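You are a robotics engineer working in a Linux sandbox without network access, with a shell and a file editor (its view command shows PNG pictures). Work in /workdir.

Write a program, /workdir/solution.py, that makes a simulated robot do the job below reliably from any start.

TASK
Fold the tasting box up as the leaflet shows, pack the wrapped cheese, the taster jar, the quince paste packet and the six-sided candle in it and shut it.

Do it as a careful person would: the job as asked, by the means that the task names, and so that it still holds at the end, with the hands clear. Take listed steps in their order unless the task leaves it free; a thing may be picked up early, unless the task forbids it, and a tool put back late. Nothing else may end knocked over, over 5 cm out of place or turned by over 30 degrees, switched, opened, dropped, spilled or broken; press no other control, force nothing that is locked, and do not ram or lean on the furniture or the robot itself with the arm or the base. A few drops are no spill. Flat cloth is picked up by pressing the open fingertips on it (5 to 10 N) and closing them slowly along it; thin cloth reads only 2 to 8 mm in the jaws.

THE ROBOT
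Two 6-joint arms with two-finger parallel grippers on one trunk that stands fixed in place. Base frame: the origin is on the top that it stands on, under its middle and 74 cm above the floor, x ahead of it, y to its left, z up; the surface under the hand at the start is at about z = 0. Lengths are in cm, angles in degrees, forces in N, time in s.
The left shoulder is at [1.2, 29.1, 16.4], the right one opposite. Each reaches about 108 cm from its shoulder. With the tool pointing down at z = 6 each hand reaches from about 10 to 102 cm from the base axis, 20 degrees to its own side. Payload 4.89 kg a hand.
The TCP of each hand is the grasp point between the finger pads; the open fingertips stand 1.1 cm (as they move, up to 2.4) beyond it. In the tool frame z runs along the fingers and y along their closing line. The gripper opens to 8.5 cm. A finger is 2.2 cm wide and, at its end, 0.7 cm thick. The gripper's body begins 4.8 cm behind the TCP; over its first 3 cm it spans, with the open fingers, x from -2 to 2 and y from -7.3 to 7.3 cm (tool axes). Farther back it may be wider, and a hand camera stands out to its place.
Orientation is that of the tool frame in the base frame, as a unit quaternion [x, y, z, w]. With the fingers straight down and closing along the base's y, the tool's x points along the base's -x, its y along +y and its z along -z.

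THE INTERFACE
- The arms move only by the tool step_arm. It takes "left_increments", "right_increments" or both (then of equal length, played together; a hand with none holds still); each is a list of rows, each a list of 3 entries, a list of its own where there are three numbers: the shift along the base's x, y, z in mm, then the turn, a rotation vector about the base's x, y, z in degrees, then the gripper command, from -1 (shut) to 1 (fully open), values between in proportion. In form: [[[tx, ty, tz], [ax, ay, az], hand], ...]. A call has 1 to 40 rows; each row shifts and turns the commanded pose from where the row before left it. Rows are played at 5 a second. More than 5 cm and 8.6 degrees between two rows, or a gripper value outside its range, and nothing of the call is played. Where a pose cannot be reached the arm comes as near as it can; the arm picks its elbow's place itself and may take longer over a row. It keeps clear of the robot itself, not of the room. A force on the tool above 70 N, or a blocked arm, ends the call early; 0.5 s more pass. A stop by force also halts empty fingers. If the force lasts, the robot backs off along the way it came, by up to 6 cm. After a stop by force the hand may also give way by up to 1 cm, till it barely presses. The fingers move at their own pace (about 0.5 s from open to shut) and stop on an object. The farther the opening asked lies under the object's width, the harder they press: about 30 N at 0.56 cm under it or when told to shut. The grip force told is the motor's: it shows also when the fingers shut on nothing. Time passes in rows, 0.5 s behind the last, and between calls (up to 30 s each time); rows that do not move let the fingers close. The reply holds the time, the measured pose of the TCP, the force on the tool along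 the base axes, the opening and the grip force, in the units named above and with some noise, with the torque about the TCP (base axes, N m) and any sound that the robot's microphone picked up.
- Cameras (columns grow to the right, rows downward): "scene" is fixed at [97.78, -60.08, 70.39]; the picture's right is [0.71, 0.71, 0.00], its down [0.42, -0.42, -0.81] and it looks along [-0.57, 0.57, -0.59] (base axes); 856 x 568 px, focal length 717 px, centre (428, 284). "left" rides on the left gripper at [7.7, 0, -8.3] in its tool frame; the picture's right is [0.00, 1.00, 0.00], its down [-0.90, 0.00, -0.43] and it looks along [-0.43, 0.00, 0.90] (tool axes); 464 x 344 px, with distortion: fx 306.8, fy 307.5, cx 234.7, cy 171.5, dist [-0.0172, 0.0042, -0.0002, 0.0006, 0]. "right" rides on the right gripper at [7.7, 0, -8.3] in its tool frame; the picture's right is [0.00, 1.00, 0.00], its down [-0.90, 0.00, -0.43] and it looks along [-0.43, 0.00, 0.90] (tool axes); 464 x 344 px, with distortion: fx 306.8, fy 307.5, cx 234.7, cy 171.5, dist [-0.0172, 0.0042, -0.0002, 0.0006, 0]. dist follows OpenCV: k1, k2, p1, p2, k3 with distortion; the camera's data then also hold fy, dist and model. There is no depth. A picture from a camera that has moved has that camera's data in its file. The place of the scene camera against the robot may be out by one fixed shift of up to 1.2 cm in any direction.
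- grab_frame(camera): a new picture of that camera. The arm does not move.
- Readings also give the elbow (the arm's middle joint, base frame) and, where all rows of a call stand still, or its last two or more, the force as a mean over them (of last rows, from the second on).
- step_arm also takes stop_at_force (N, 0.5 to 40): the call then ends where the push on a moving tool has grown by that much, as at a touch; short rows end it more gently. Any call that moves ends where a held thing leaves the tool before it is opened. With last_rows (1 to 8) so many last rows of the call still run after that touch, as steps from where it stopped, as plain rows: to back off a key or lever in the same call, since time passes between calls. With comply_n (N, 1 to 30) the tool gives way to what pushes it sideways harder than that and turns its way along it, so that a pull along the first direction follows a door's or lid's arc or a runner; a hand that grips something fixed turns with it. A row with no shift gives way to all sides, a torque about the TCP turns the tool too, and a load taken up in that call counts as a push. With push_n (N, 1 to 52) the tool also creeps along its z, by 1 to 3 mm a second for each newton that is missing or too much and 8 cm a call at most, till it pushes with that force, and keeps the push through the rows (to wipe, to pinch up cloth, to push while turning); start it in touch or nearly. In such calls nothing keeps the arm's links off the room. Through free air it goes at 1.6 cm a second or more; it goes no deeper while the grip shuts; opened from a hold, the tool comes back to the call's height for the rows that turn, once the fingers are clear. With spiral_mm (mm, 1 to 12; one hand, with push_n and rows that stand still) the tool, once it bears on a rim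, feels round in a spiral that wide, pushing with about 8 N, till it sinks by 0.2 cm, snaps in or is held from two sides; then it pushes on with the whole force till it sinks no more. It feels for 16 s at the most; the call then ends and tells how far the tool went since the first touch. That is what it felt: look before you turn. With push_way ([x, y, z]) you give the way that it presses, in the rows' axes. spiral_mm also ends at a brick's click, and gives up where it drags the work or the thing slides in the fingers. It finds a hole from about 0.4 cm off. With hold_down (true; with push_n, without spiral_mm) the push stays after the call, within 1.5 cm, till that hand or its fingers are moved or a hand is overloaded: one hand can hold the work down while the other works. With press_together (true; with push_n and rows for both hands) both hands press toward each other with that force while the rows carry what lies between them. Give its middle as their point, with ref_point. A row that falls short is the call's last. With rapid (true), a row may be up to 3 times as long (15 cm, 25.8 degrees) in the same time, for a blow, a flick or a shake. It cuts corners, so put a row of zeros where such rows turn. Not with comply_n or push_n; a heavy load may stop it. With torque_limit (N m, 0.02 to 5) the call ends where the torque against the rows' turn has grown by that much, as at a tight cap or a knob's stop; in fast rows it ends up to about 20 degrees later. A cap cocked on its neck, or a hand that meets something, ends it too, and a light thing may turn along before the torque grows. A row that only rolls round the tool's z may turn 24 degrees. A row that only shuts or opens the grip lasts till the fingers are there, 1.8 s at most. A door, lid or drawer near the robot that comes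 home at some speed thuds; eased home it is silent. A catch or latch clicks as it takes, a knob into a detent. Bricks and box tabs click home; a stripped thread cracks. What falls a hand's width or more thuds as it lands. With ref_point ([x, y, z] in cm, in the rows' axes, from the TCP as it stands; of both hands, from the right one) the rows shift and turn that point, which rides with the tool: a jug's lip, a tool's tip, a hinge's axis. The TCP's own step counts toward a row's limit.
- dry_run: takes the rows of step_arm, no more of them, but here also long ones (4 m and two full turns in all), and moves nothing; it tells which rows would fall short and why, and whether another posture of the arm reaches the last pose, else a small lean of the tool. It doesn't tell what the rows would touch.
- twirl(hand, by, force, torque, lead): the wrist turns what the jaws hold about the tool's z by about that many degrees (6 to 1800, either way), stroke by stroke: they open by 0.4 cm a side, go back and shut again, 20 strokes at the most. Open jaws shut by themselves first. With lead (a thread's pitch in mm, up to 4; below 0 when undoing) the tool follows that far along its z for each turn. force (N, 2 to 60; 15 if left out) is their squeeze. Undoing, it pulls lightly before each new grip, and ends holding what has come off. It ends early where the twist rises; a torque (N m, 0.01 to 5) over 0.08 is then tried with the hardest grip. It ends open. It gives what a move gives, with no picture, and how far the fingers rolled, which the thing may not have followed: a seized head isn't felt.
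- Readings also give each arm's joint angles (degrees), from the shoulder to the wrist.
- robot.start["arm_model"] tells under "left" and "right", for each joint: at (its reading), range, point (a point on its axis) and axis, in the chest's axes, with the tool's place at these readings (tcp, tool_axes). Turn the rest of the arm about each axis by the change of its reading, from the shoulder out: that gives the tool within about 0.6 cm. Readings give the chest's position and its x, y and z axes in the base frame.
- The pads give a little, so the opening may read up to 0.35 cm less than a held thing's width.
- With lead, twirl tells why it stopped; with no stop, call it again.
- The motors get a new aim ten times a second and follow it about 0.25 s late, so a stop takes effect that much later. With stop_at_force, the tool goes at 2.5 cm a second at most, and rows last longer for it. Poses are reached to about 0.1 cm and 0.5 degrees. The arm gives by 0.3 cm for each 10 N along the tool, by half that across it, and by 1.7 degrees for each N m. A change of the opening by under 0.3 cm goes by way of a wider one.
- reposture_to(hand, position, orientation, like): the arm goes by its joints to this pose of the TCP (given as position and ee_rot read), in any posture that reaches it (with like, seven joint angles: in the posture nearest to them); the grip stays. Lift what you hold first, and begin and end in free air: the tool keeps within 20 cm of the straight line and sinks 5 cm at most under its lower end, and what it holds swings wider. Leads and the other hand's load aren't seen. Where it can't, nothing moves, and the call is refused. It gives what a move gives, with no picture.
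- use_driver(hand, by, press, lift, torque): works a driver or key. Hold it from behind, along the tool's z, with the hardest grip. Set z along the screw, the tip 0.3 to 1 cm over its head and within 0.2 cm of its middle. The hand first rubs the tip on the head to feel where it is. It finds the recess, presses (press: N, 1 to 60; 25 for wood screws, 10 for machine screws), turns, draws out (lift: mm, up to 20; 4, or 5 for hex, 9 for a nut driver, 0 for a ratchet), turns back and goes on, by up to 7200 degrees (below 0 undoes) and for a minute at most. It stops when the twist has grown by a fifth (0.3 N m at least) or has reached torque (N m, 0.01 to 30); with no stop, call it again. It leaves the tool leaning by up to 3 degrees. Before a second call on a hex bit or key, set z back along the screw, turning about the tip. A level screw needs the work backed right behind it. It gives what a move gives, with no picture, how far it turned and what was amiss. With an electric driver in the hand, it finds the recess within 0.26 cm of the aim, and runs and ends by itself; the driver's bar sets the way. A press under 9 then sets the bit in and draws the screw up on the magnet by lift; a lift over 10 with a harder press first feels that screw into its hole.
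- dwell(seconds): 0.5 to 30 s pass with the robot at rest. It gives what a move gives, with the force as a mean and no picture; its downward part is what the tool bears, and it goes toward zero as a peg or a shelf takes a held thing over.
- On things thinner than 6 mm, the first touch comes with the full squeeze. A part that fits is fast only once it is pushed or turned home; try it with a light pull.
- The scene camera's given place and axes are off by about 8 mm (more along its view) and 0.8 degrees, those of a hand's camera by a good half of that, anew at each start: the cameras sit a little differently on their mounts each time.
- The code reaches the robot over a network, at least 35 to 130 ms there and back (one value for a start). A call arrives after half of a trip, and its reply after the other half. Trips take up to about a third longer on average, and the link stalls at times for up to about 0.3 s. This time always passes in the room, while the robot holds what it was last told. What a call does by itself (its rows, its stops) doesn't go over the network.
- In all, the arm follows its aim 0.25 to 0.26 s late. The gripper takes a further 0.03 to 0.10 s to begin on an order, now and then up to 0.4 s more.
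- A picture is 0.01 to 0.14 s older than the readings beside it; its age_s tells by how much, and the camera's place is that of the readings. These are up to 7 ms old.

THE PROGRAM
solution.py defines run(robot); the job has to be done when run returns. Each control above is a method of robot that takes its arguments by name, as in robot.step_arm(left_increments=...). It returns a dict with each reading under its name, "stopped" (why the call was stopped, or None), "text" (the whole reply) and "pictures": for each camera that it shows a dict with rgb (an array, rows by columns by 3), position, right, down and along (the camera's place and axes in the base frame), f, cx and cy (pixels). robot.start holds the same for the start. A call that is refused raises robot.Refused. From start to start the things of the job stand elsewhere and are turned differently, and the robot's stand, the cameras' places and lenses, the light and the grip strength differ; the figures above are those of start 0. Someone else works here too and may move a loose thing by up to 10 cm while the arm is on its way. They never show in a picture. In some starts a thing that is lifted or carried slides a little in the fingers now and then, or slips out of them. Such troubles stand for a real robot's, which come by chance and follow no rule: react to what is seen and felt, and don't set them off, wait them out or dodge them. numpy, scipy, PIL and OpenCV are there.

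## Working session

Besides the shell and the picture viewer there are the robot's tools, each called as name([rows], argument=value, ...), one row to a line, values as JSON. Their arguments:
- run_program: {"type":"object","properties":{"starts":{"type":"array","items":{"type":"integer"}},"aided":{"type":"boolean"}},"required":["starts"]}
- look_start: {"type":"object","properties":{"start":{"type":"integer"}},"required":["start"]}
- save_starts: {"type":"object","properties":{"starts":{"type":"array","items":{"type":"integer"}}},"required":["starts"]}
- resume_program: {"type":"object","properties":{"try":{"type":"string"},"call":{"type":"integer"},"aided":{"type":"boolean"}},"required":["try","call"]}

Start 0 reads:
clock: 0.0
left_position: [64.45, 6.17, 24.05]
left_ee_rot: [0.0, 1.0, 0.0, 0.0]
left_ft_force: [-0.2, 0.6, -0.2]
left_wrist_torque: [-0.01, 0.01, 0.0]
left_grip_width: 8.53
left_grasp_force: 0.0
left_joint angles: [20.2, 25.9, 0.0, 73.5, 99.4, 90.0, 20.2]
left_elbow: [23.27, 34.6, 54.79]
right_position: [52.02, -44.13, 24.62]
right_ee_rot: [0.0, 1.0, 0.0, 0.0]
right_ft_force: [0.3, -0.1, 0.0]
right_wrist_torque: [0.01, -0.01, -0.02]
right_grip_width: 8.55
right_grasp_force: 0.1
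right_joint angles: [-19.5, -5.2, 0.0, 109.8, 104.6, 90.0, -19.5]
right_elbow: [2.79, -40.03, 58.56]
chest position: [-0.0, 0.02, 16.38]
chest axes: [[1.0, 0.0, 0.0], [0.0, 1.0, 0.0], [0.0, 0.0, 1.0]]
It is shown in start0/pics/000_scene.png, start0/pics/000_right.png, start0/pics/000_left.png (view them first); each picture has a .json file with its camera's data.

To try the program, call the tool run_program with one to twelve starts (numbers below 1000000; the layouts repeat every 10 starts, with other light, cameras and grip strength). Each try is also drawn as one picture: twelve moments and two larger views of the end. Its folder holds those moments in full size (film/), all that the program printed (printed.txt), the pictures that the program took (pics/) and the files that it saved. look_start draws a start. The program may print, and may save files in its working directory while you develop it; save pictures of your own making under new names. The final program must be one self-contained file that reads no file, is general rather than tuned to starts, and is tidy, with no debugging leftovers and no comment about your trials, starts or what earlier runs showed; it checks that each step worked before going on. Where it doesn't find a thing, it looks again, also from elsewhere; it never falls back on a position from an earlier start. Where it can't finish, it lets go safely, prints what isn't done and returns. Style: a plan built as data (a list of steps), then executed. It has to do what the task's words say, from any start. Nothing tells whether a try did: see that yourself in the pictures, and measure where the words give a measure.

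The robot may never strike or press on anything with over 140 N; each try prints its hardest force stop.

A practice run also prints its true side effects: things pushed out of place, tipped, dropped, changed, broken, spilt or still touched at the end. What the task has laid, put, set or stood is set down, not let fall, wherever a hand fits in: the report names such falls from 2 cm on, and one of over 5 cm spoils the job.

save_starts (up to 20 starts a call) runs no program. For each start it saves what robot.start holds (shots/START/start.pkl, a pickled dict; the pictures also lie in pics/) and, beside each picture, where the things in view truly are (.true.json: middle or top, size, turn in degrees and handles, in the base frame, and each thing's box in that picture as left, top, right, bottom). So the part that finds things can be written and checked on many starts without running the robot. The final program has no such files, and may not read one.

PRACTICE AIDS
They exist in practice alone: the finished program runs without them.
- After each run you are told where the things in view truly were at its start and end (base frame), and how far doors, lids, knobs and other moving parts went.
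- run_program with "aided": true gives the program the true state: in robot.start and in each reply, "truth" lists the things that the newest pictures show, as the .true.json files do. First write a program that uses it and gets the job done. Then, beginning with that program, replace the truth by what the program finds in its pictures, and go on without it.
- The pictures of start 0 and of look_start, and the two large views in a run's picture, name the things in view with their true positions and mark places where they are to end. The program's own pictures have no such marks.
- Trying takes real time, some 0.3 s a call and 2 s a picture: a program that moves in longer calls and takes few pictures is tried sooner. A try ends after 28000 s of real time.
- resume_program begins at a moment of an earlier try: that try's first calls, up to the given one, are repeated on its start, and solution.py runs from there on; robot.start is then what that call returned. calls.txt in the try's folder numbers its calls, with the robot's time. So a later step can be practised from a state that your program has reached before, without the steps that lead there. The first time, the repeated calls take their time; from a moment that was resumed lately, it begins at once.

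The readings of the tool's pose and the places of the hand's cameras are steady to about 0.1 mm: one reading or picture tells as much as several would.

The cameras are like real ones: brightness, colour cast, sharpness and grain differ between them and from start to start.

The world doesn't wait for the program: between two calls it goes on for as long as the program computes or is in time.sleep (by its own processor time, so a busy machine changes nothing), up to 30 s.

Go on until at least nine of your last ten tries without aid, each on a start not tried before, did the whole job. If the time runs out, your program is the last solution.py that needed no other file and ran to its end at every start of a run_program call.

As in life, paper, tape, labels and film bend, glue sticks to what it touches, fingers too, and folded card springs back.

```bash
cd /workdir; ls -laR . | head -50; for f in start0/pics/*.json; do echo $f; cat $f; echo; done; nproc; free -g; python3 -V
```

```text
.:
total 16
drwxr-xr-x  4 agent agent 4096 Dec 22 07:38 .
drwxr-xr-x 22 root  root  4096 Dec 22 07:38 ..
drwxr-xr-x  2 agent agent 4096 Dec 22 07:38 pics
drwxr-xr-x  3 agent agent 4096 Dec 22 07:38 start0

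./pics:
total 8
drwxr-xr-x 2 agent agent 4096 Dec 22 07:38 .
drwxr-xr-x 4 agent agent 4096 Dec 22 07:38 ..

./start0:
total 12
drwxr-xr-x 3 agent agent 4096 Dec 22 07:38 .
drwxr-xr-x 4 agent agent 4096 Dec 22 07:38 ..
drwxr-xr-x 2 agent agent 4096 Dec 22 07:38 pics

./start0/pics:
total 1300
drwxr-xr-x 2 agent agent   4096 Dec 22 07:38 .
drwxr-xr-x 3 agent agent   4096 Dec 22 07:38 ..
-rw-r--r-- 1 agent agent    269 Jan  1  1970 000_left.json
-rw-r--r-- 1 agent agent 234534 Jan  1  1970 000_left.png
-rw-r--r-- 1 agent agent    273 Jan  1  1970 000_right.json
-rw-r--r-- 1 agent agent 207681 Jan  1  1970 000_right.png
-rw-r--r-- 1 agent agent    195 Jan  1  1970 000_scene.json
-rw-r--r-- 1 agent agent 862299 Jan  1  1970 000_scene.png
start0/pics/000_left.json
{"position": [56.73, 6.19, 32.43], "right": [-0.0006, 1.0, -0.0011], "down": [0.9024, 0.001, 0.431], "along": [0.431, -0.0008, -0.9024], "f": 306.8, "cx": 234.7, "cy": 171.5, "fy": 307.5, "dist": [-0.0172, 0.0042, -0.0002, 0.0006, 0], "model": "radial", "age_s": 0.022}
start0/pics/000_right.json
{"position": [44.31, -44.15, 32.9], "right": [-0.0003, 1.0, -0.0007], "down": [0.9024, 0.0005, 0.4309], "along": [0.4309, -0.0005, -0.9024], "f": 306.8, "cx": 234.7, "cy": 171.5, "fy": 307.5, "dist": [-0.0172, 0.0042, -0.0002, 0.0006, 0], "model": "radial", "age_s": 0.041}
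start0/pics/000_scene.json
{"position": [97.78, -60.08, 70.39], "right": [0.7064, 0.7078, 0.0], "down": [0.4166, -0.4158, -0.8084], "along": [-0.5722, 0.5711, -0.5886], "f": 717.2, "cx": 428.0, "cy": 284.0, "age_s": 0.062}
2
               total        used        free      shared  buff/cache   available
Mem:               3           0           3           0           0           3
Swap:              0           0           0
Python 3.13.15
```

View /workdir/start0/pics/000_scene.png

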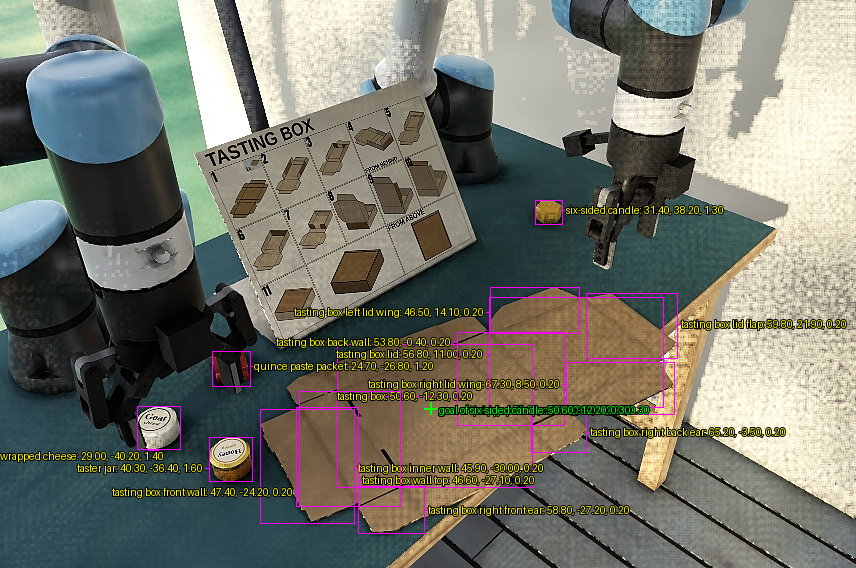

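View /workdir/start0/pics/000_left.png

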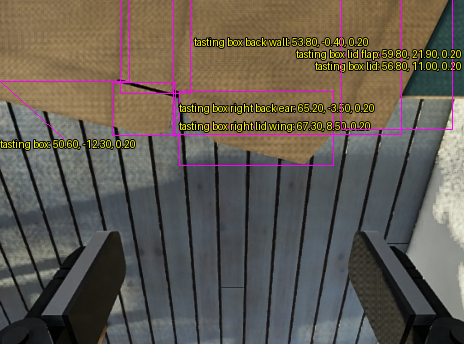

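View /workdir/start0/pics/000_right.png

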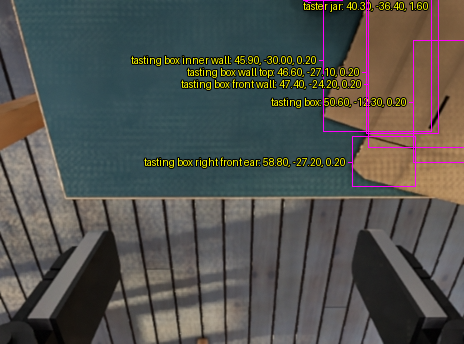

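save_starts(starts=[0,1,2,3,4,5,6,7,8,9])

```text
shots/0: start.pkl, pics/000_scene.true.json, pics/000_right.true.json, pics/000_left.true.json
shots/1: start.pkl, pics/000_scene.true.json, pics/000_right.true.json, pics/000_left.true.json
shots/2: start.pkl, pics/000_scene.true.json, pics/000_right.true.json, pics/000_left.true.json
shots/3: start.pkl, pics/000_scene.true.json, pics/000_right.true.json, pics/000_left.true.json
shots/4: start.pkl, pics/000_scene.true.json, pics/000_right.true.json, pics/000_left.true.json
shots/5: start.pkl, pics/000_scene.true.json, pics/000_right.true.json, pics/000_left.true.json
shots/6: start.pkl, pics/000_scene.true.json, pics/000_right.true.json, pics/000_left.true.json
shots/7: start.pkl, pics/000_scene.true.json, pics/000_right.true.json, pics/000_left.true.json
shots/8: start.pkl, pics/000_scene.true.json, pics/000_right.true.json, pics/000_left.true.json
shots/9: start.pkl, pics/000_scene.true.json, pics/000_right.true.json, pics/000_left.true.json
```

```bash
cd /workdir; ls -R shots/0; cat shots/0/pics/000_scene.true.json; echo; python3 -c "
import pickle
s=pickle.load(open('shots/0/start.pkl','rb'))
for k,v in s.items():
    if k=='pictures':
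        for c,p in v.items(): print(c,{a:(b if a!='rgb' else b.shape) for a,b in p.items()})
    else: print(k,':',v)
"
```

```text
shots/0:
pics
start.pkl

shots/0/pics:
000_left.json
000_left.png
000_left.true.json
000_right.json
000_right.png
000_right.true.json
000_scene.json
000_scene.png
000_scene.true.json
{"time_s": 0.0, "things": [{"name": "tasting box", "centre": [50.6, -12.3, 0.2], "size": [18.3, 19.3, 0.3], "yaw": -15.0, "tilt": 0, "foot_top_z": [0.0, 0.3], "box": [337, 344, 532, 487]}, {"name": "wrapped cheese", "centre": [29.0, -40.2, 1.4], "size": [5.2, 5.2, 2.8], "yaw": 36.0, "tilt": 0, "foot_top_z": [0.0, 2.8], "box": [137, 406, 180, 449]}, {"name": "tasting box inside", "top": [50.6, -12.2, 0.3], "size": [15.6, 15.6], "yaw": -15.0}, {"name": "taster jar", "centre": [40.3, -36.4, 1.6], "size": [4.8, 4.8, 3.1], "yaw": -117.0, "tilt": 0, "foot_top_z": [0.0, 3.1], "box": [209, 437, 252, 481]}, {"name": "quince paste packet", "centre": [24.7, -26.8, 1.2], "size": [6.6, 4.4, 2.4], "yaw": -24.0, "tilt": 0, "foot_top_z": [0.0, 2.4], "box": [212, 351, 250, 386]}, {"name": "six-sided candle", "centre": [31.4, 38.2, 1.3], "size": [4.3, 5.0, 2.6], "yaw": 139.0, "tilt": 0, "foot_top_z": [0.0, 2.6], "box": [535, 200, 562, 224]}, {"name": "tasting box right lid wing", "centre": [67.3, 8.5, 0.2], "handles": [[69.2, 9.3, 0.2]], "moves": "turns", "axis": [-0.26, -0.97, 0.0], "pivot": [65.2, 8.7, 0.2], "now": 0.0, "shut_open": [90.0, 0.0], "box": [566, 362, 674, 414]}, {"name": "tasting box lid", "centre": [56.8, 11.0, 0.2], "moves": "turns", "axis": [0.97, -0.26, 0.0], "pivot": [54.5, 2.1, 0.2], "now": 0.0, "shut_open": [90.0, 0.0], "box": [489, 297, 663, 407]}, {"name": "tasting box right back ear", "centre": [65.2, -3.5, 0.2], "handles": [[65.3, -1.2, 0.2]], "moves":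 "turns", "axis": [0.97, -0.26, 0.0], "pivot": [64.5, -6.4, 0.2], "now": 0.0, "shut_open": [90.0, 0.0], "box": [531, 409, 586, 452]}, {"name": "tasting box back wall", "centre": [53.8, -0.4, 0.2], "moves": "turns", "axis": [0.97, -0.26, 0.0], "pivot": [53.1, -3.0, 0.2], "now": -0.0, "shut_open": [90.0, 0.0], "box": [457, 332, 564, 425]}, {"name": "tasting box inner wall", "centre": [45.9, -30.0, 0.2], "handles": [[45.4, -31.7, 0.2]], "moves": "turns", "axis": [-0.97, 0.26, 0.0], "pivot": [46.6, -27.4, 0.2], "now": -0.0, "shut_open": [90.0, 0.0], "box": [260, 409, 354, 523]}, {"name": "tasting box lid flap", "centre": [59.8, 21.9, 0.2], "handles": [[60.1, 23.4, 0.2]], "moves": "turns", "axis": [0.97, -0.26, 0.0], "pivot": [59.2, 19.8, 0.2], "now": 0.0, "shut_open": [90.0, 0.0], "box": [586, 293, 677, 358]}, {"name": "tasting box wall top", "centre": [46.6, -27.1, 0.2], "moves": "turns", "axis": [-0.97, 0.26, 0.0], "pivot": [46.7, -26.8, 0.2], "now": -0.0, "shut_open": [90.0, 0.0], "box": [296, 407, 358, 506]}, {"name": "tasting box right front ear", "centre": [58.8, -27.2, 0.2], "handles": [[57.8, -29.3, 0.2]], "moves": "turns", "axis": [-0.97, 0.26, 0.0], "pivot": [59.7, -24.4, 0.2], "now": -0.0, "shut_open": [90.0, 0.0], "box": [358, 486, 424, 533]}, {"name": "tasting box left lid wing", "centre": [46.5, 14.1, 0.2], "handles": [[45.3, 15.7, 0.2]], "moves": "turns", "axis": [0.26, 0.97, 0.0], "pivot": [48.4, 13.2, 0.2], "now": 0.0, "shut_open": [90.0, 0.0], "box": [490, 287, 579, 333]}, {"name": "tasting box front wall", "centre": [47.4, -24.2, 0.2], "moves": "turns", "axis": [-0.97, 0.26, 0.0], "pivot": [48.1, -21.7, 0.2], "now": -0.0, "shut_open": [90.0, 0.0], "box": [299, 391, 400, 506]}]}
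stopped : None
text : clock: 0.0
left_position: [64.45, 6.17, 24.05]
left_ee_rot: [0.0, 1.0, 0.0, 0.0]
left_ft_force: [-0.2, 0.6, -0.2]
left_wrist_torque: [-0.01, 0.01, 0.0]
left_grip_width: 8.53
left_grasp_force: 0.0
left_joint angles: [20.2, 25.9, 0.0, 73.5, 99.4, 90.0, 20.2]
left_elbow: [23.27, 34.6, 54.79]
right_position: [52.02, -44.13, 24.62]
right_ee_rot: [0.0, 1.0, 0.0, 0.0]
right_ft_force: [0.3, -0.1, 0.0]
right_wrist_torque: [0.01, -0.01, -0.02]
right_grip_width: 8.55
right_grasp_force: 0.1
right_joint angles: [-19.5, -5.2, 0.0, 109.8, 104.6, 90.0, -19.5]
right_elbow: [2.79, -40.03, 58.56]
chest position: [-0.0, 0.02, 16.38]
chest axes: [[1.0, 0.0, 0.0], [0.0, 1.0, 0.0], [0.0, 0.0, 1.0]]
clock : 0.0
left_position : [64.45, 6.17, 24.05]
left_ee_rot : [0.0, 1.0, 0.0, 0.0]
left_ft_force : [-0.2, 0.6, -0.2]
left_wrist_torque : [-0.01, 0.01, 0.0]
left_grip_width : 8.53
left_grasp_force : 0.0
left_joint angles : [20.2, 25.9, 0.0, 73.5, 99.4, 90.0, 20.2]
left_elbow : [23.27, 34.6, 54.79]
right_position : [52.02, -44.13, 24.62]
right_ee_rot : [0.0, 1.0, 0.0, 0.0]
right_ft_force : [0.3, -0.1, 0.0]
right_wrist_torque : [0.01, -0.01, -0.02]
right_grip_width : 8.55
right_grasp_force : 0.1
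right_joint angles : [-19.5, -5.2, 0.0, 109.8, 104.6, 90.0, -19.5]
right_elbow : [2.79, -40.03, 58.56]
chest position : [-0.0, 0.02, 16.38]
chest axes : [[1.0, 0.0, 0.0], [0.0, 1.0, 0.0], [0.0, 0.0, 1.0]]
scene {'position': array([ 97.78, -60.08,  70.39]), 'right': array([0.7064, 0.7078, 0.    ]), 'down': array([ 0.4166, -0.4158, -0.8084]), 'along': array([-0.5722,  0.5711, -0.5886]), 'f': 717.2, 'cx': 428.0, 'cy': 284.0, 'age_s': 0.062, 'rgb': (568, 856, 3)}
right {'position': array([ 44.31, -44.15,  32.9 ]), 'right': array([-3.e-04,  1.e+00, -7.e-04]), 'down': array([9.024e-01, 5.000e-04, 4.309e-01]), 'along': array([ 4.309e-01, -5.000e-04, -9.024e-01]), 'f': 306.8, 'cx': 234.7, 'cy': 171.5, 'fy': 307.5, 'dist': array([-0.0172,  0.0042, -0.0002,  0.0006,  0.    ]), 'model': 'radial', 'age_s': 0.041, 'rgb': (344, 464, 3)}
left {'position': array([56.73,  6.19, 32.43]), 'right': array([-6.0e-04,  1.0e+00, -1.1e-03]), 'down': array([0.9024, 0.001 , 0.431 ]), 'along': array([ 4.310e-01, -8.000e-04, -9.024e-01]), 'f': 306.8, 'cx': 234.7, 'cy': 171.5, 'fy': 307.5, 'dist': array([-0.0172,  0.0042, -0.0002,  0.0006,  0.    ]), 'model': 'radial', 'age_s': 0.022, 'rgb': (344, 464, 3)}
arm_model : {'left': {'at': [20.22, 25.86, 0.0, 73.53, 99.39, 89.98, 20.22], 'range': [[-170.0, 170.0], [-95.0, 112.0], [0.0, 0.0], [2.0, 164.0], [-66.0, 273.0], [-170.0, 170.0], [-175.0, 175.0]], 'point': [[6.0, 42.0, 0.0], [1.23, 29.05, 0.0], [1.23, 29.05, 0.0], [23.15, 34.94, 38.25], [59.44, 21.57, 31.86], [55.05, 9.65, 31.86], [64.44, 6.19, 21.86]], 'axis': [[0.0, 0.0, -1.0], [0.3457, 0.9384, 0.0], [0.0, 0.0, 0.0], [0.3457, 0.9384, 0.0], [-0.3457, -0.9384, 0.0], [0.9384, -0.3457, 0.0001], [0.0, 0.0003, 1.0]], 'slides': [False, False, False, False, False, False, False], 'tcp': [64.44, 6.19, 7.65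], 'tool_axes': [[-1.0, 0.0, 0.0], [0.0, 1.0, -0.0003], [0.0, -0.0003, -1.0]]}, 'right': {'at': [-19.55, -5.2, 0.0, 109.81, 104.6, 90.0, -19.55], 'range': [[-170.0, 170.0], [-95.0, 112.0], [0.0, 0.0], [2.0, 164.0], [-66.0, 273.0], [-170.0, 170.0], [-175.0, 175.0]], 'point': [[6.0, -42.0, 0.0], [10.62, -29.0, 0.0], [10.62, -29.0, 0.0], [2.61, -40.05, 42.33], [38.35, -52.74, 32.44], [42.6, -40.78, 32.44], [52.03, -44.12, 22.44]], 'axis': [[0.0, 0.0, 1.0], [0.3346, 0.9424, 0.0], [0.0, 0.0, 0.0], [0.3346, 0.9424, 0.0], [-0.3346, -0.9424, 0.0], [-0.9424, 0.3346, 0.0001], [0.0, 0.0001, -1.0]], 'slides': [False, False, False, False, False, False, False], 'tcp': [52.02, -44.12, 8.24], 'tool_axes': [[-1.0, 0.0, 0.0], [0.0, 1.0, 0.0001], [0.0, 0.0001, -1.0]]}}
```

View /workdir/shots/0/pics/000_scene.png

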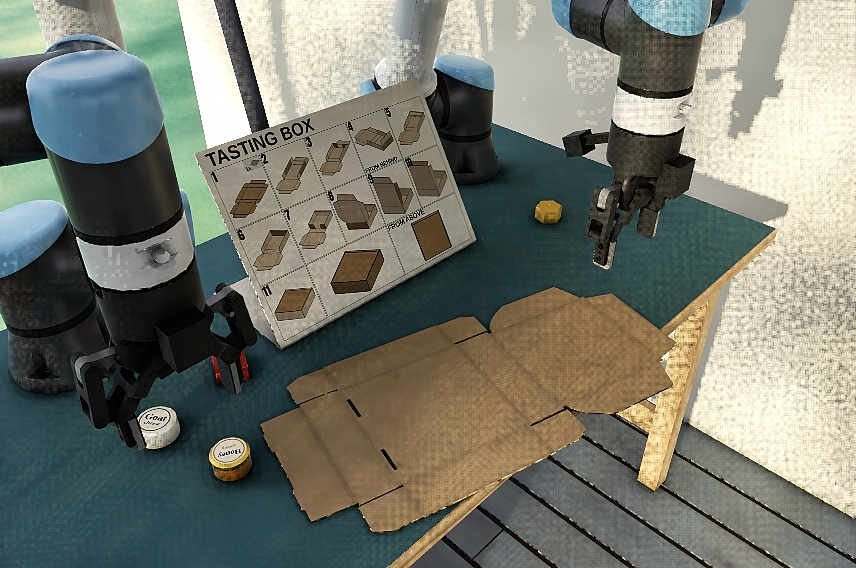

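```bash
cd /workdir; mkdir -p v; python3 -c "
from PIL import Image
ims=[Image.open(f'shots/{i}/pics/000_scene.png') for i in range(10)]
for k,idx in enumerate([(1,2,3,4),(5,6,7,8),(9,0)]):
    W=Image.new('RGB',(1712,1136))
    for j,i in enumerate(idx): W.paste(ims[i],((j%2)*856,(j//2)*568))
    W.save(f'v/m{k}.png')
ims[0].crop((190,70,490,360)).resize((1200,1160),Image.LANCZOS).save('v/leaf0.png')
"
python3 - <<'E'
import json,pickle
for i in range(10):
    s=pickle.load(open(f'/workdir/shots/{i}/start.pkl','rb'))
    print('START',i,s['left_position'],s['right_position'],s['chest position'],s['pictures']['scene']['position'],s['pictures']['scene']['along'],s['pictures']['scene']['f'],s['pictures']['scene']['rgb'].shape)
    seen={}
    for c in ['scene','left','right']:
        for t in json.load(open(f'/workdir/shots/{i}/pics/000_{c}.true.json'))['things']:
            seen[t['name']]=t
    for n,t in seen.items():
        if 'moves' not in t: print('   ',n,t.get('centre',t.get('top')),t['size'],t['yaw'])
E
```

```text
START 0 [64.45, 6.17, 24.05] [52.02, -44.13, 24.62] [-0.0, 0.02, 16.38] [ 97.78 -60.08  70.39] [-0.5722  0.5711 -0.5886] 717.2 (568, 856, 3)
    tasting box [50.6, -12.3, 0.2] [18.3, 19.3, 0.3] -15.0
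    wrapped cheese [29.0, -40.2, 1.4] [5.2, 5.2, 2.8] 36.0
    tasting box inside [50.6, -12.2, 0.3] [15.6, 15.6] -15.0
    taster jar [40.3, -36.4, 1.6] [4.8, 4.8, 3.1] -117.0
    quince paste packet [24.7, -26.8, 1.2] [6.6, 4.4, 2.4] -24.0
    six-sided candle [31.4, 38.2, 1.3] [4.3, 5.0, 2.6] 139.0
START 1 [47.43, -2.14, 24.58] [28.02, -26.9, 33.84] [0.0, -0.01, 16.41] [ 69.75 -56.82  88.99] [-0.2325  0.4875 -0.8416] 588.6 (568, 856, 3)
    tasting box [52.5, -8.8, 0.2] [18.3, 19.3, 0.3] 4.0
    wrapped cheese [42.9, -44.1, 1.4] [5.2, 5.2, 2.8] -136.0
    tasting box inside [52.5, -8.7, 0.3] [15.6, 15.6] 4.0
    taster jar [34.4, -40.1, 1.6] [4.8, 4.8, 3.1] -14.0
    quince paste packet [45.2, -35.8, 1.2] [6.6, 4.4, 2.4] 4.0
    six-sided candle [39.9, 36.2, 1.3] [4.3, 5.0, 2.6] 111.0
START 2 [55.86, 5.27, 26.45] [45.14, -41.81, 30.37] [0.01, 0.0, 16.41] [ 66.44 -43.65  87.87] [-0.3232  0.4782 -0.8166] 598.7 (568, 856, 3)
    tasting box [27.6, 7.6, 0.2] [18.3, 19.3, 0.3] 33.0
    tasting box inside [27.5, 7.7, 0.3] [15.6, 15.6] 33.0
    taster jar [27.4, -25.4, 1.6] [4.8, 4.8, 3.1] -93.0
    six-sided candle [30.0, 39.7, 1.3] [4.3, 5.0, 2.6] -102.0
START 3 [54.97, 11.2, 33.13] [70.41, -38.49, 25.19] [-0.01, 0.01, 16.39] [ 87.26 -48.69  83.59] [-0.4833  0.4614 -0.744 ] 536.5 (568, 856, 3)
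    tasting box [18.3, 2.4, 0.2] [18.3, 19.3, 0.3] -25.0
    tasting box inside [18.4, 2.5, 0.3] [15.6, 15.6] -25.0
    quince paste packet [2.9, -24.8, 1.2] [6.6, 4.4, 2.4] 141.0
    six-sided candle [20.2, 42.8, 1.3] [4.3, 5.0, 2.6] 27.0
START 4 [55.6, 7.56, 31.25] [64.45, -46.81, 33.27] [0.01, -0.0, 16.39] [-9.4   0.16 81.86] [ 0.3812  0.0091 -0.9244] 380.0 (568, 856, 3)
    tasting box [21.7, 0.8, 0.2] [18.3, 19.3, 0.3] 25.0
    wrapped cheese [28.5, -25.4, 1.4] [5.2, 5.2, 2.8] -63.0
    tasting box inside [21.6, 1.0, 0.3] [15.6, 15.6] 25.0
    taster jar [16.9, -22.3, 1.6] [4.8, 4.8, 3.1] -96.0
    six-sided candle [29.9, 50.5, 1.3] [4.3, 5.0, 2.6] 105.0
START 5 [54.15, 14.72, 33.44] [65.35, -28.19, 27.19] [0.01, 0.01, 16.39] [89.42 67.05 59.91] [-0.4546 -0.6992 -0.5517] 631.8 (568, 856, 3)
    tasting box [48.5, -5.1, 0.2] [18.3, 19.3, 0.3] 3.0
    wrapped cheese [56.2, -30.7, 1.4] [5.2, 5.2, 2.8] 122.0
    tasting box inside [48.5, -4.9, 0.3] [15.6, 15.6] 3.0
    taster jar [33.1, -33.2, 1.6] [4.8, 4.8, 3.1] -99.0
    quince paste packet [25.3, -18.0, 1.2] [6.6, 4.4, 2.4] -149.0
    six-sided candle [61.3, 30.1, 1.3] [4.3, 5.0, 2.6] 149.0
START 6 [60.06, 19.04, 32.34] [59.2, -30.39, 34.02] [0.0, -0.0, 16.39] [114.63 -77.37 138.94] [-0.4456  0.5115 -0.7347] 780.3 (568, 856, 3)
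    tasting box [24.5, 4.2, 0.2] [18.3, 19.3, 0.3] 14.0
    wrapped cheese [32.5, -22.5, 1.4] [5.2, 5.2, 2.8] 180.0
    taster jar [32.4, -33.4, 1.6] [4.8, 4.8, 3.1] -11.0
    quince paste packet [16.8, -25.2, 1.2] [6.6, 4.4, 2.4] 166.0
    six-sided candle [31.4, 57.7, 1.3] [4.3, 5.0, 2.6] -137.0
START 7 [53.42, 17.17, 25.03] [66.08, -44.29, 27.42] [-0.01, -0.02, 16.42] [ 76.01 -43.58  97.22] [-0.3987  0.5066 -0.7644] 780.3 (568, 856, 3)
    tasting box [21.0, 2.1, 0.2] [18.3, 19.3, 0.3] -20.0
    tasting box inside [21.1, 2.2, 0.3] [15.6, 15.6] -20.0
    taster jar [3.9, -17.0, 1.6] [4.8, 4.8, 3.1] 63.0
    quince paste packet [27.2, -20.8, 1.2] [6.6, 4.4, 2.4] 144.0
    six-sided candle [30.4, 44.6, 1.3] [4.3, 5.0, 2.6] 129.0
START 8 [28.87, 76.53, 27.64] [46.55, 9.28, 31.69] [-0.0, 0.01, 16.4] [-71.95 106.7  152.62] [ 0.444  -0.4482 -0.7759] 780.3 (568, 856, 3)
    tasting box [11.6, 24.3, 0.2] [18.3, 19.3, 0.3] -179.0
    wrapped cheese [0.9, 61.5, 1.4] [5.2, 5.2, 2.8] 66.0
    tasting box inside [11.6, 24.2, 0.3] [15.6, 15.6] -179.0
    taster jar [32.3, 39.2, 1.6] [4.8, 4.8, 3.1] -58.0
    quince paste packet [20.7, 59.7, 1.2] [6.6, 4.4, 2.4] 12.0
    six-sided candle [2.9, -24.9, 1.3] [4.3, 5.0, 2.6] 41.0
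    leaflet [39.9, 3.7, 13.3] [42.0, 19.3, 26.5] -87.0
START 9 [46.74, -8.38, 32.87] [32.21, -78.58, 25.47] [-0.0, -0.0, 16.38] [ 109.51 -110.46  101.76] [-0.5105  0.5912 -0.6244] 780.3 (568, 856, 3)
    tasting box [48.8, -20.9, 0.2] [18.3, 19.3, 0.3] -8.0
    wrapped cheese [61.1, -45.7, 1.4] [5.2, 5.2, 2.8] 150.0
    tasting box inside [48.9, -20.7, 0.3] [15.6, 15.6] -8.0
    taster jar [45.6, -47.3, 1.6] [4.8, 4.8, 3.1] 123.0
    quince paste packet [27.1, -37.2, 1.2] [6.6, 4.4, 2.4] 101.0
    six-sided candle [38.6, 24.0, 1.3] [4.3, 5.0, 2.6] -139.0
    leaflet [17.9, 1.4, 13.3] [42.0, 19.3, 26.5] 89.0
```

View /workdir/v/m0.png

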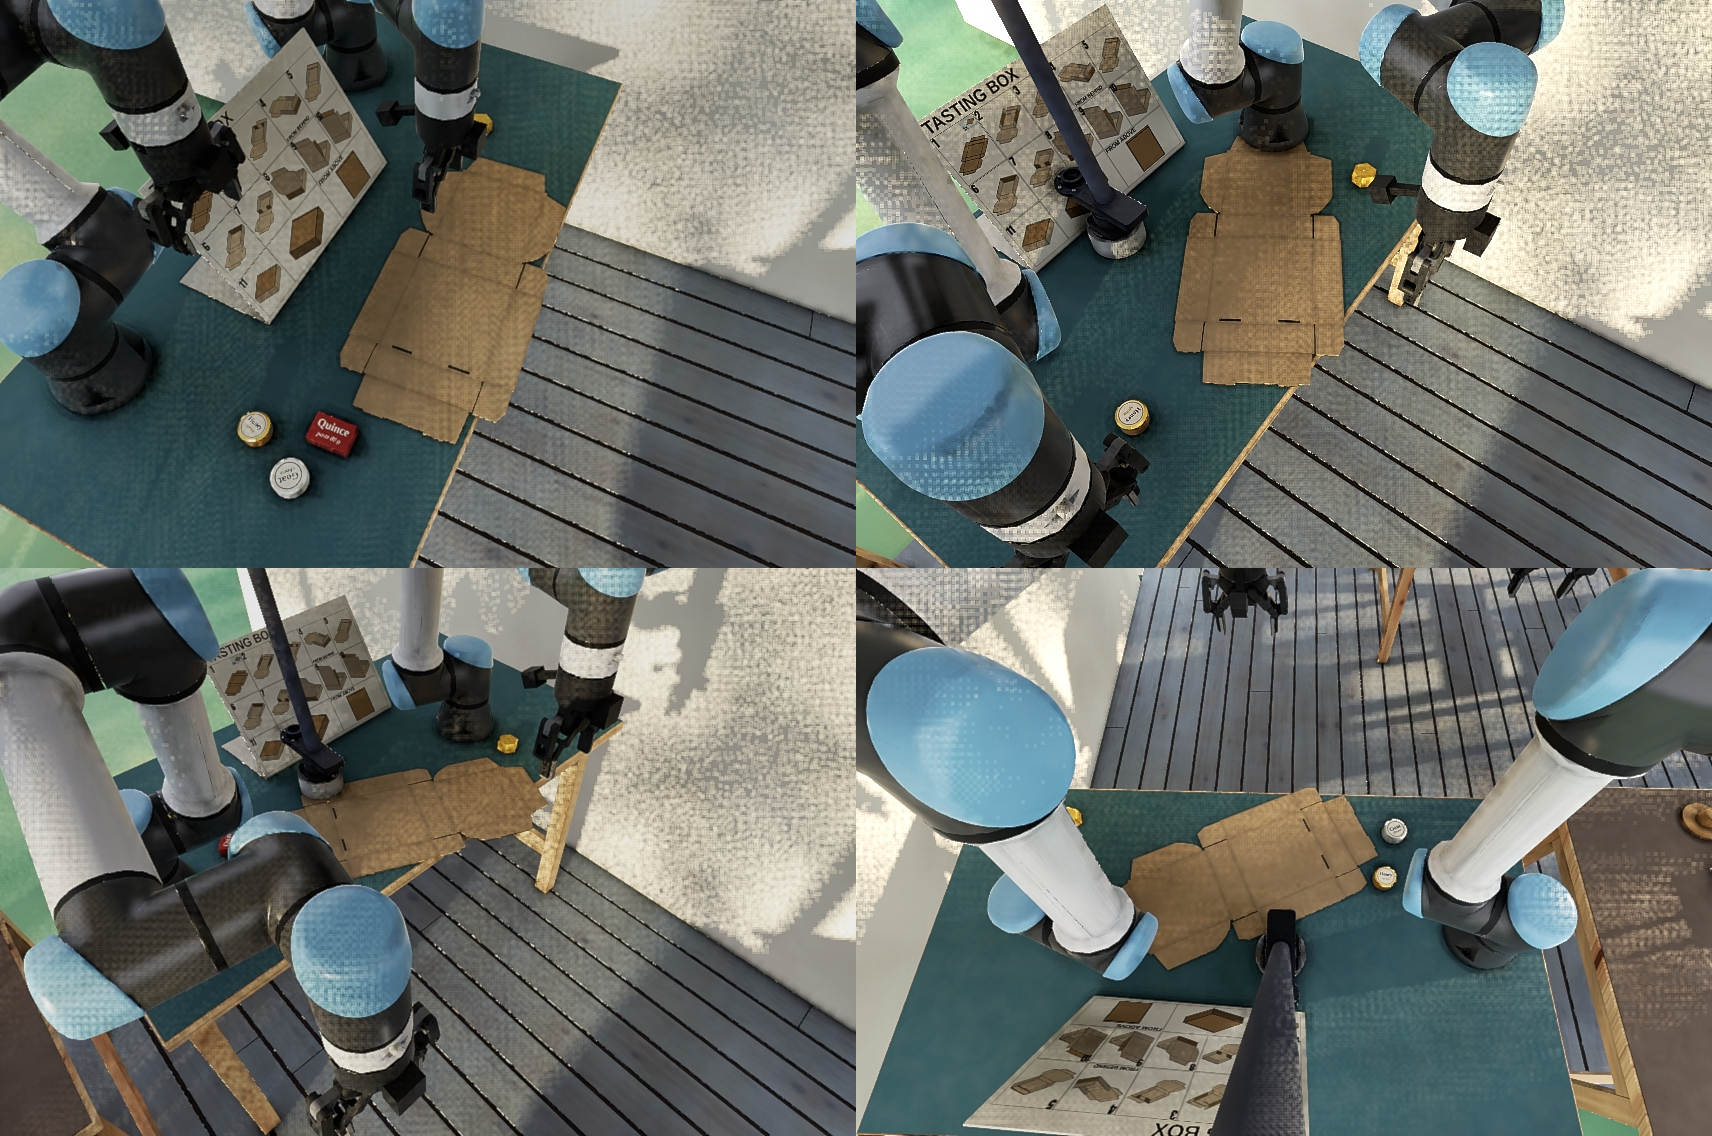

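View /workdir/v/m1.png

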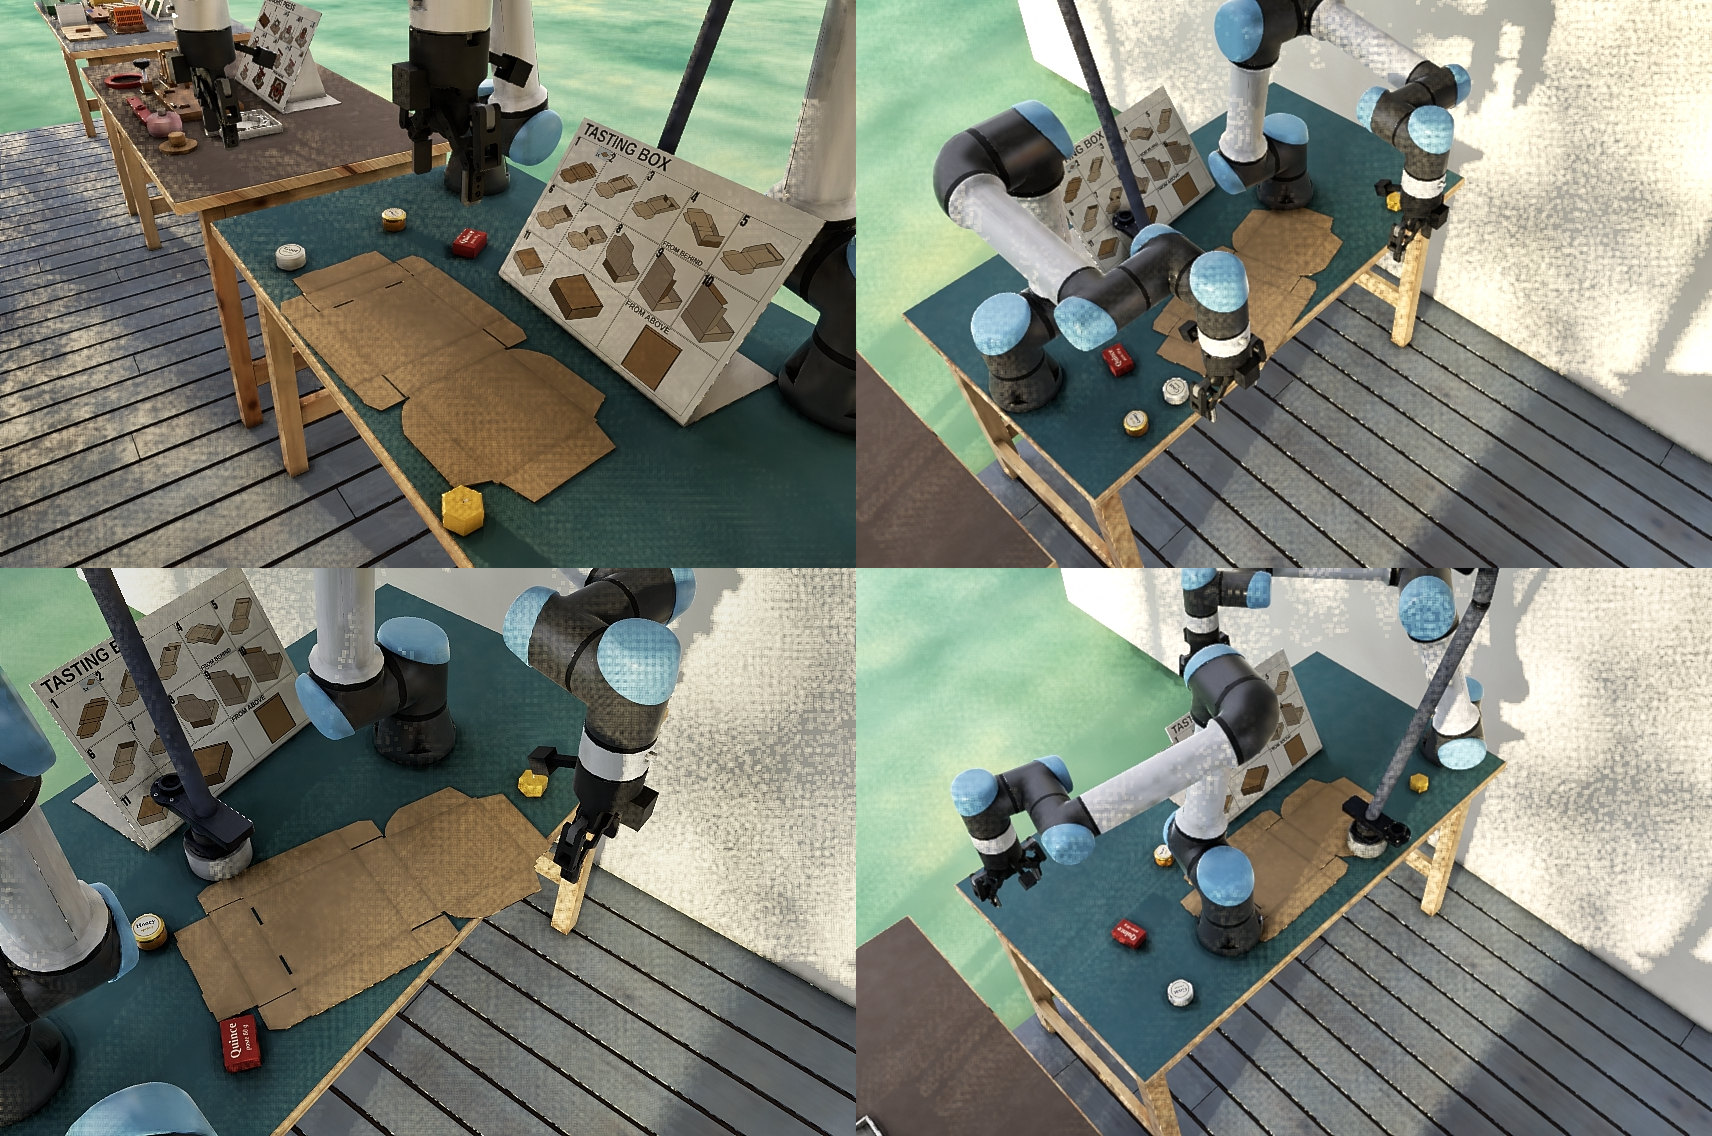

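View /workdir/v/leaf0.png

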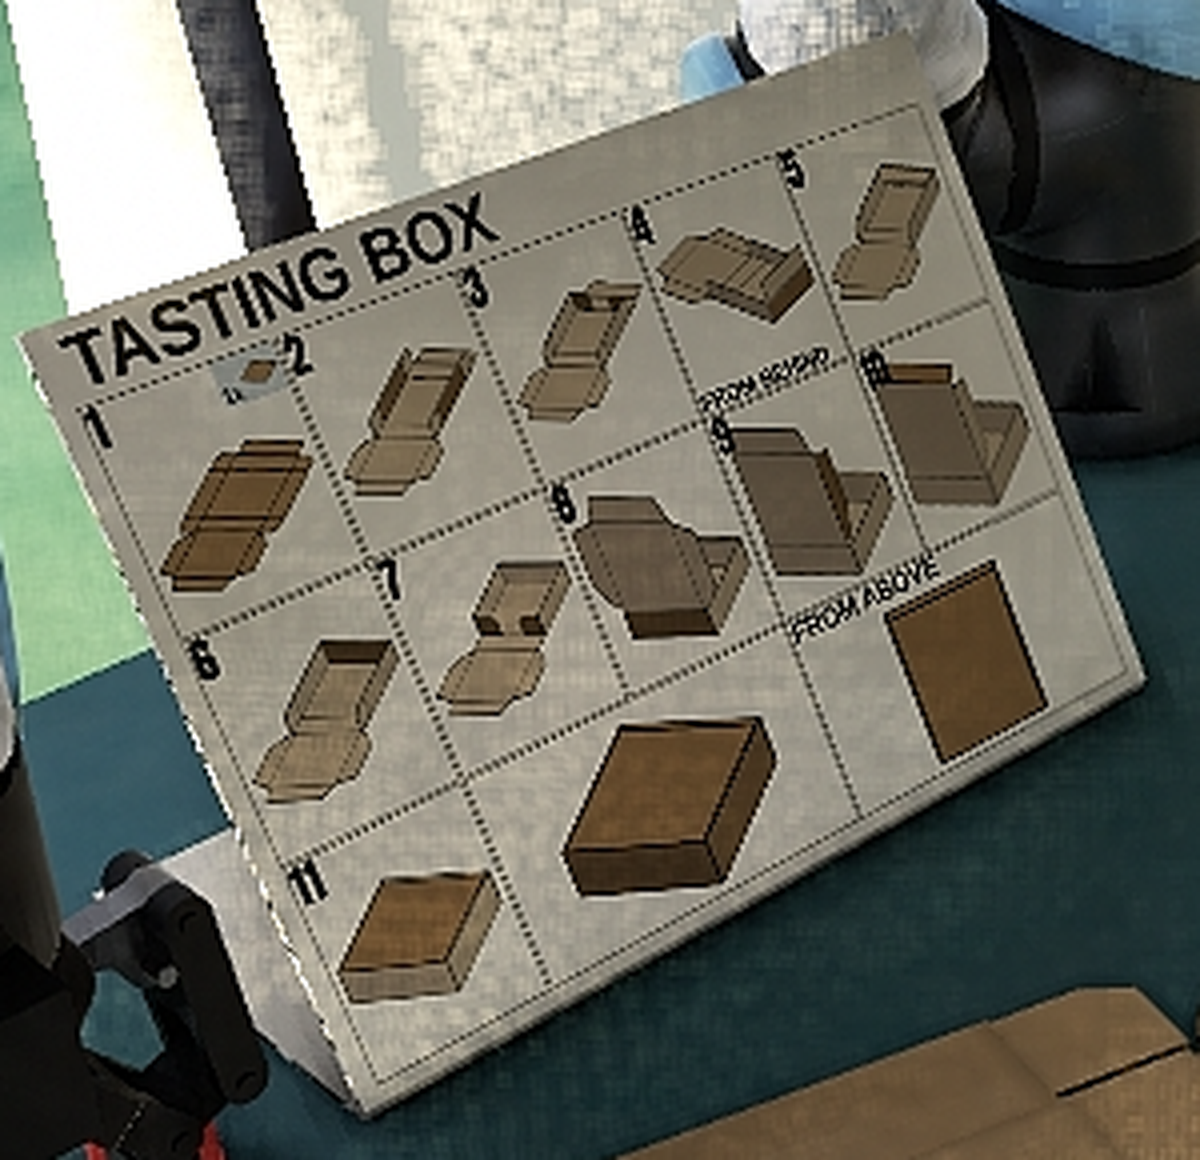

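```bash
cd /workdir; python3 - <<'E'
import json,pickle,numpy as np,collections
P=collections.defaultdict(list)
for i in range(10):
    seen={}
    for c in ['scene','left','right']:
        for t in json.load(open(f'/workdir/shots/{i}/pics/000_{c}.true.json'))['things']:
            seen[t['name']]=t
    b=seen['tasting box'];a=np.radians(b['yaw']);R=np.array([[np.cos(a),-np.sin(a),0],[np.sin(a),np.cos(a),0],[0,0,1]]);c=np.array(b['centre']);c[2]=0
    for n,t in seen.items():
        if 'moves' in t:
            P[n].append(np.r_[(np.array(t['centre'])-c)@R,(np.array(t['pivot'])-c)@R,np.array(t['axis'])@R,t['now'],t['shut_open']])
    print(i,[n for n in seen if 'tasting' not in n])
np.set_printoptions(precision=2,suppress=True,linewidth=200)
for n,v in sorted(P.items()): print(n[12:].ljust(18),len(v),np.mean(v,0))
E
python3 -c "
import cv2,scipy,numpy,PIL;print(cv2.__version__,scipy.__version__,numpy.__version__)"; pip list 2>/dev/null | head -30; which gcc g++
```

```text
0 ['wrapped cheese', 'taster jar', 'quince paste packet', 'six-sided candle']
1 ['wrapped cheese', 'taster jar', 'quince paste packet', 'six-sided candle']
2 ['taster jar', 'six-sided candle']
3 ['quince paste packet', 'six-sided candle']
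4 ['wrapped cheese', 'taster jar', 'six-sided candle']
5 ['wrapped cheese', 'taster jar', 'quince paste packet', 'six-sided candle']
6 ['wrapped cheese', 'taster jar', 'quince paste packet', 'six-sided candle']
7 ['taster jar', 'quince paste packet', 'six-sided candle']
8 ['wrapped cheese', 'taster jar', 'quince paste packet', 'six-sided candle', 'leaflet']
9 ['wrapped cheese', 'taster jar', 'quince paste packet', 'six-sided candle', 'leaflet']
back wall          5 [-0.02 12.33  0.2  -0.04  9.65  0.2   1.    0.    0.    0.   90.    0.  ]
front wall         4 [  0.02 -12.32   0.2    0.04  -9.71   0.2   -1.    -0.     0.     0.    90.     0.  ]
inner wall         3 [  0.08 -18.27   0.2    0.04 -15.62   0.2   -1.    -0.     0.     0.    90.     0.  ]
left back ear      3 [-11.83  12.18   0.2  -11.87   9.26   0.2    1.     0.     0.     0.    90.     0.  ]
left front ear     2 [-11.78 -12.29   0.2  -11.89  -9.36   0.2   -1.    -0.     0.     0.    90.     0.  ]
left lid wing      5 [-10.84  24.42   0.2   -8.75  24.07   0.2   -0.     1.     0.     0.    90.     0.  ]
left side          3 [-11.82  -0.07   0.2   -9.1   -0.06   0.2   -0.     1.     0.     0.    90.     0.  ]
lid                6 [-0.03 24.11  0.2  -0.03 14.94  0.2   1.    0.    0.    0.   90.    0.  ]
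lid flap           4 [-0.12 35.45  0.2  -0.12 33.24  0.2   1.    0.    0.    0.   90.    0.  ]
right back ear     9 [11.79 12.28  0.2  11.85  9.32  0.2   1.    0.    0.    0.   90.    0.  ]
right front ear    4 [ 11.83 -12.18   0.2   11.91  -9.26   0.2   -1.    -0.01   0.     0.    90.     0.  ]
right lid wing     5 [10.72 24.49  0.2   8.64 24.11  0.2   0.   -1.    0.    0.   90.    0.  ]
right side         8 [11.8   0.03  0.2   9.13  0.02  0.2   0.   -1.    0.    0.   90.    0.  ]
wall top           4 [  0.04 -15.33   0.2    0.03 -14.98   0.2   -1.    -0.     0.     0.    90.     0.  ]
4.12.0 1.16.1 2.3.5which: no gcc in (/usr/local/sbin:/usr/local/bin:/usr/sbin:/usr/bin:/sbin:/bin)
which: no g++ in (/usr/local/sbin:/usr/local/bin:/usr/sbin:/usr/bin:/sbin:/bin)
```

```bash
cd /workdir; python3 - <<'E'
import json,pickle,numpy as np,cv2
# top-down rectification of the scene pictures
outs=[]
for i in range(10):
    s=pickle.load(open(f'shots/{i}/start.pkl','rb'));p=s['pictures']['scene']
    k=3
    xs=np.arange(80,-50,-1/k);ys=np.arange(90,-90,-1/k)
    X,Y=np.meshgrid(xs,ys,indexing='ij')
    D=np.stack([X,Y,0*X],-1)-p['position']
    z=D@p['along'];u=p['cx']+p['f']*(D@p['right'])/z;v=p['cy']+p['f']*(D@p['down'])/z
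    im=cv2.remap(p['rgb'],u.astype('f'),v.astype('f'),cv2.INTER_LINEAR)
    for (x,y) in [(6,42),(6,-42),(0,0)]:
        cv2.circle(im,(int((90-y)*k),int((80-x)*k)),int(7.5*k) if y else 3,(255,0,255),1)
    cv2.putText(im,str(i),(5,25),0,1,(255,255,0),2)
    outs.append(im)
outs+= [outs[0]*0]*2
W=np.vstack([np.hstack(outs[r*3:r*3+3]) for r in range(4)])
cv2.imwrite('v/top.png',W[:,:,::-1]);print(W.shape)
E
```

```text
(1560, 1620, 3)
```

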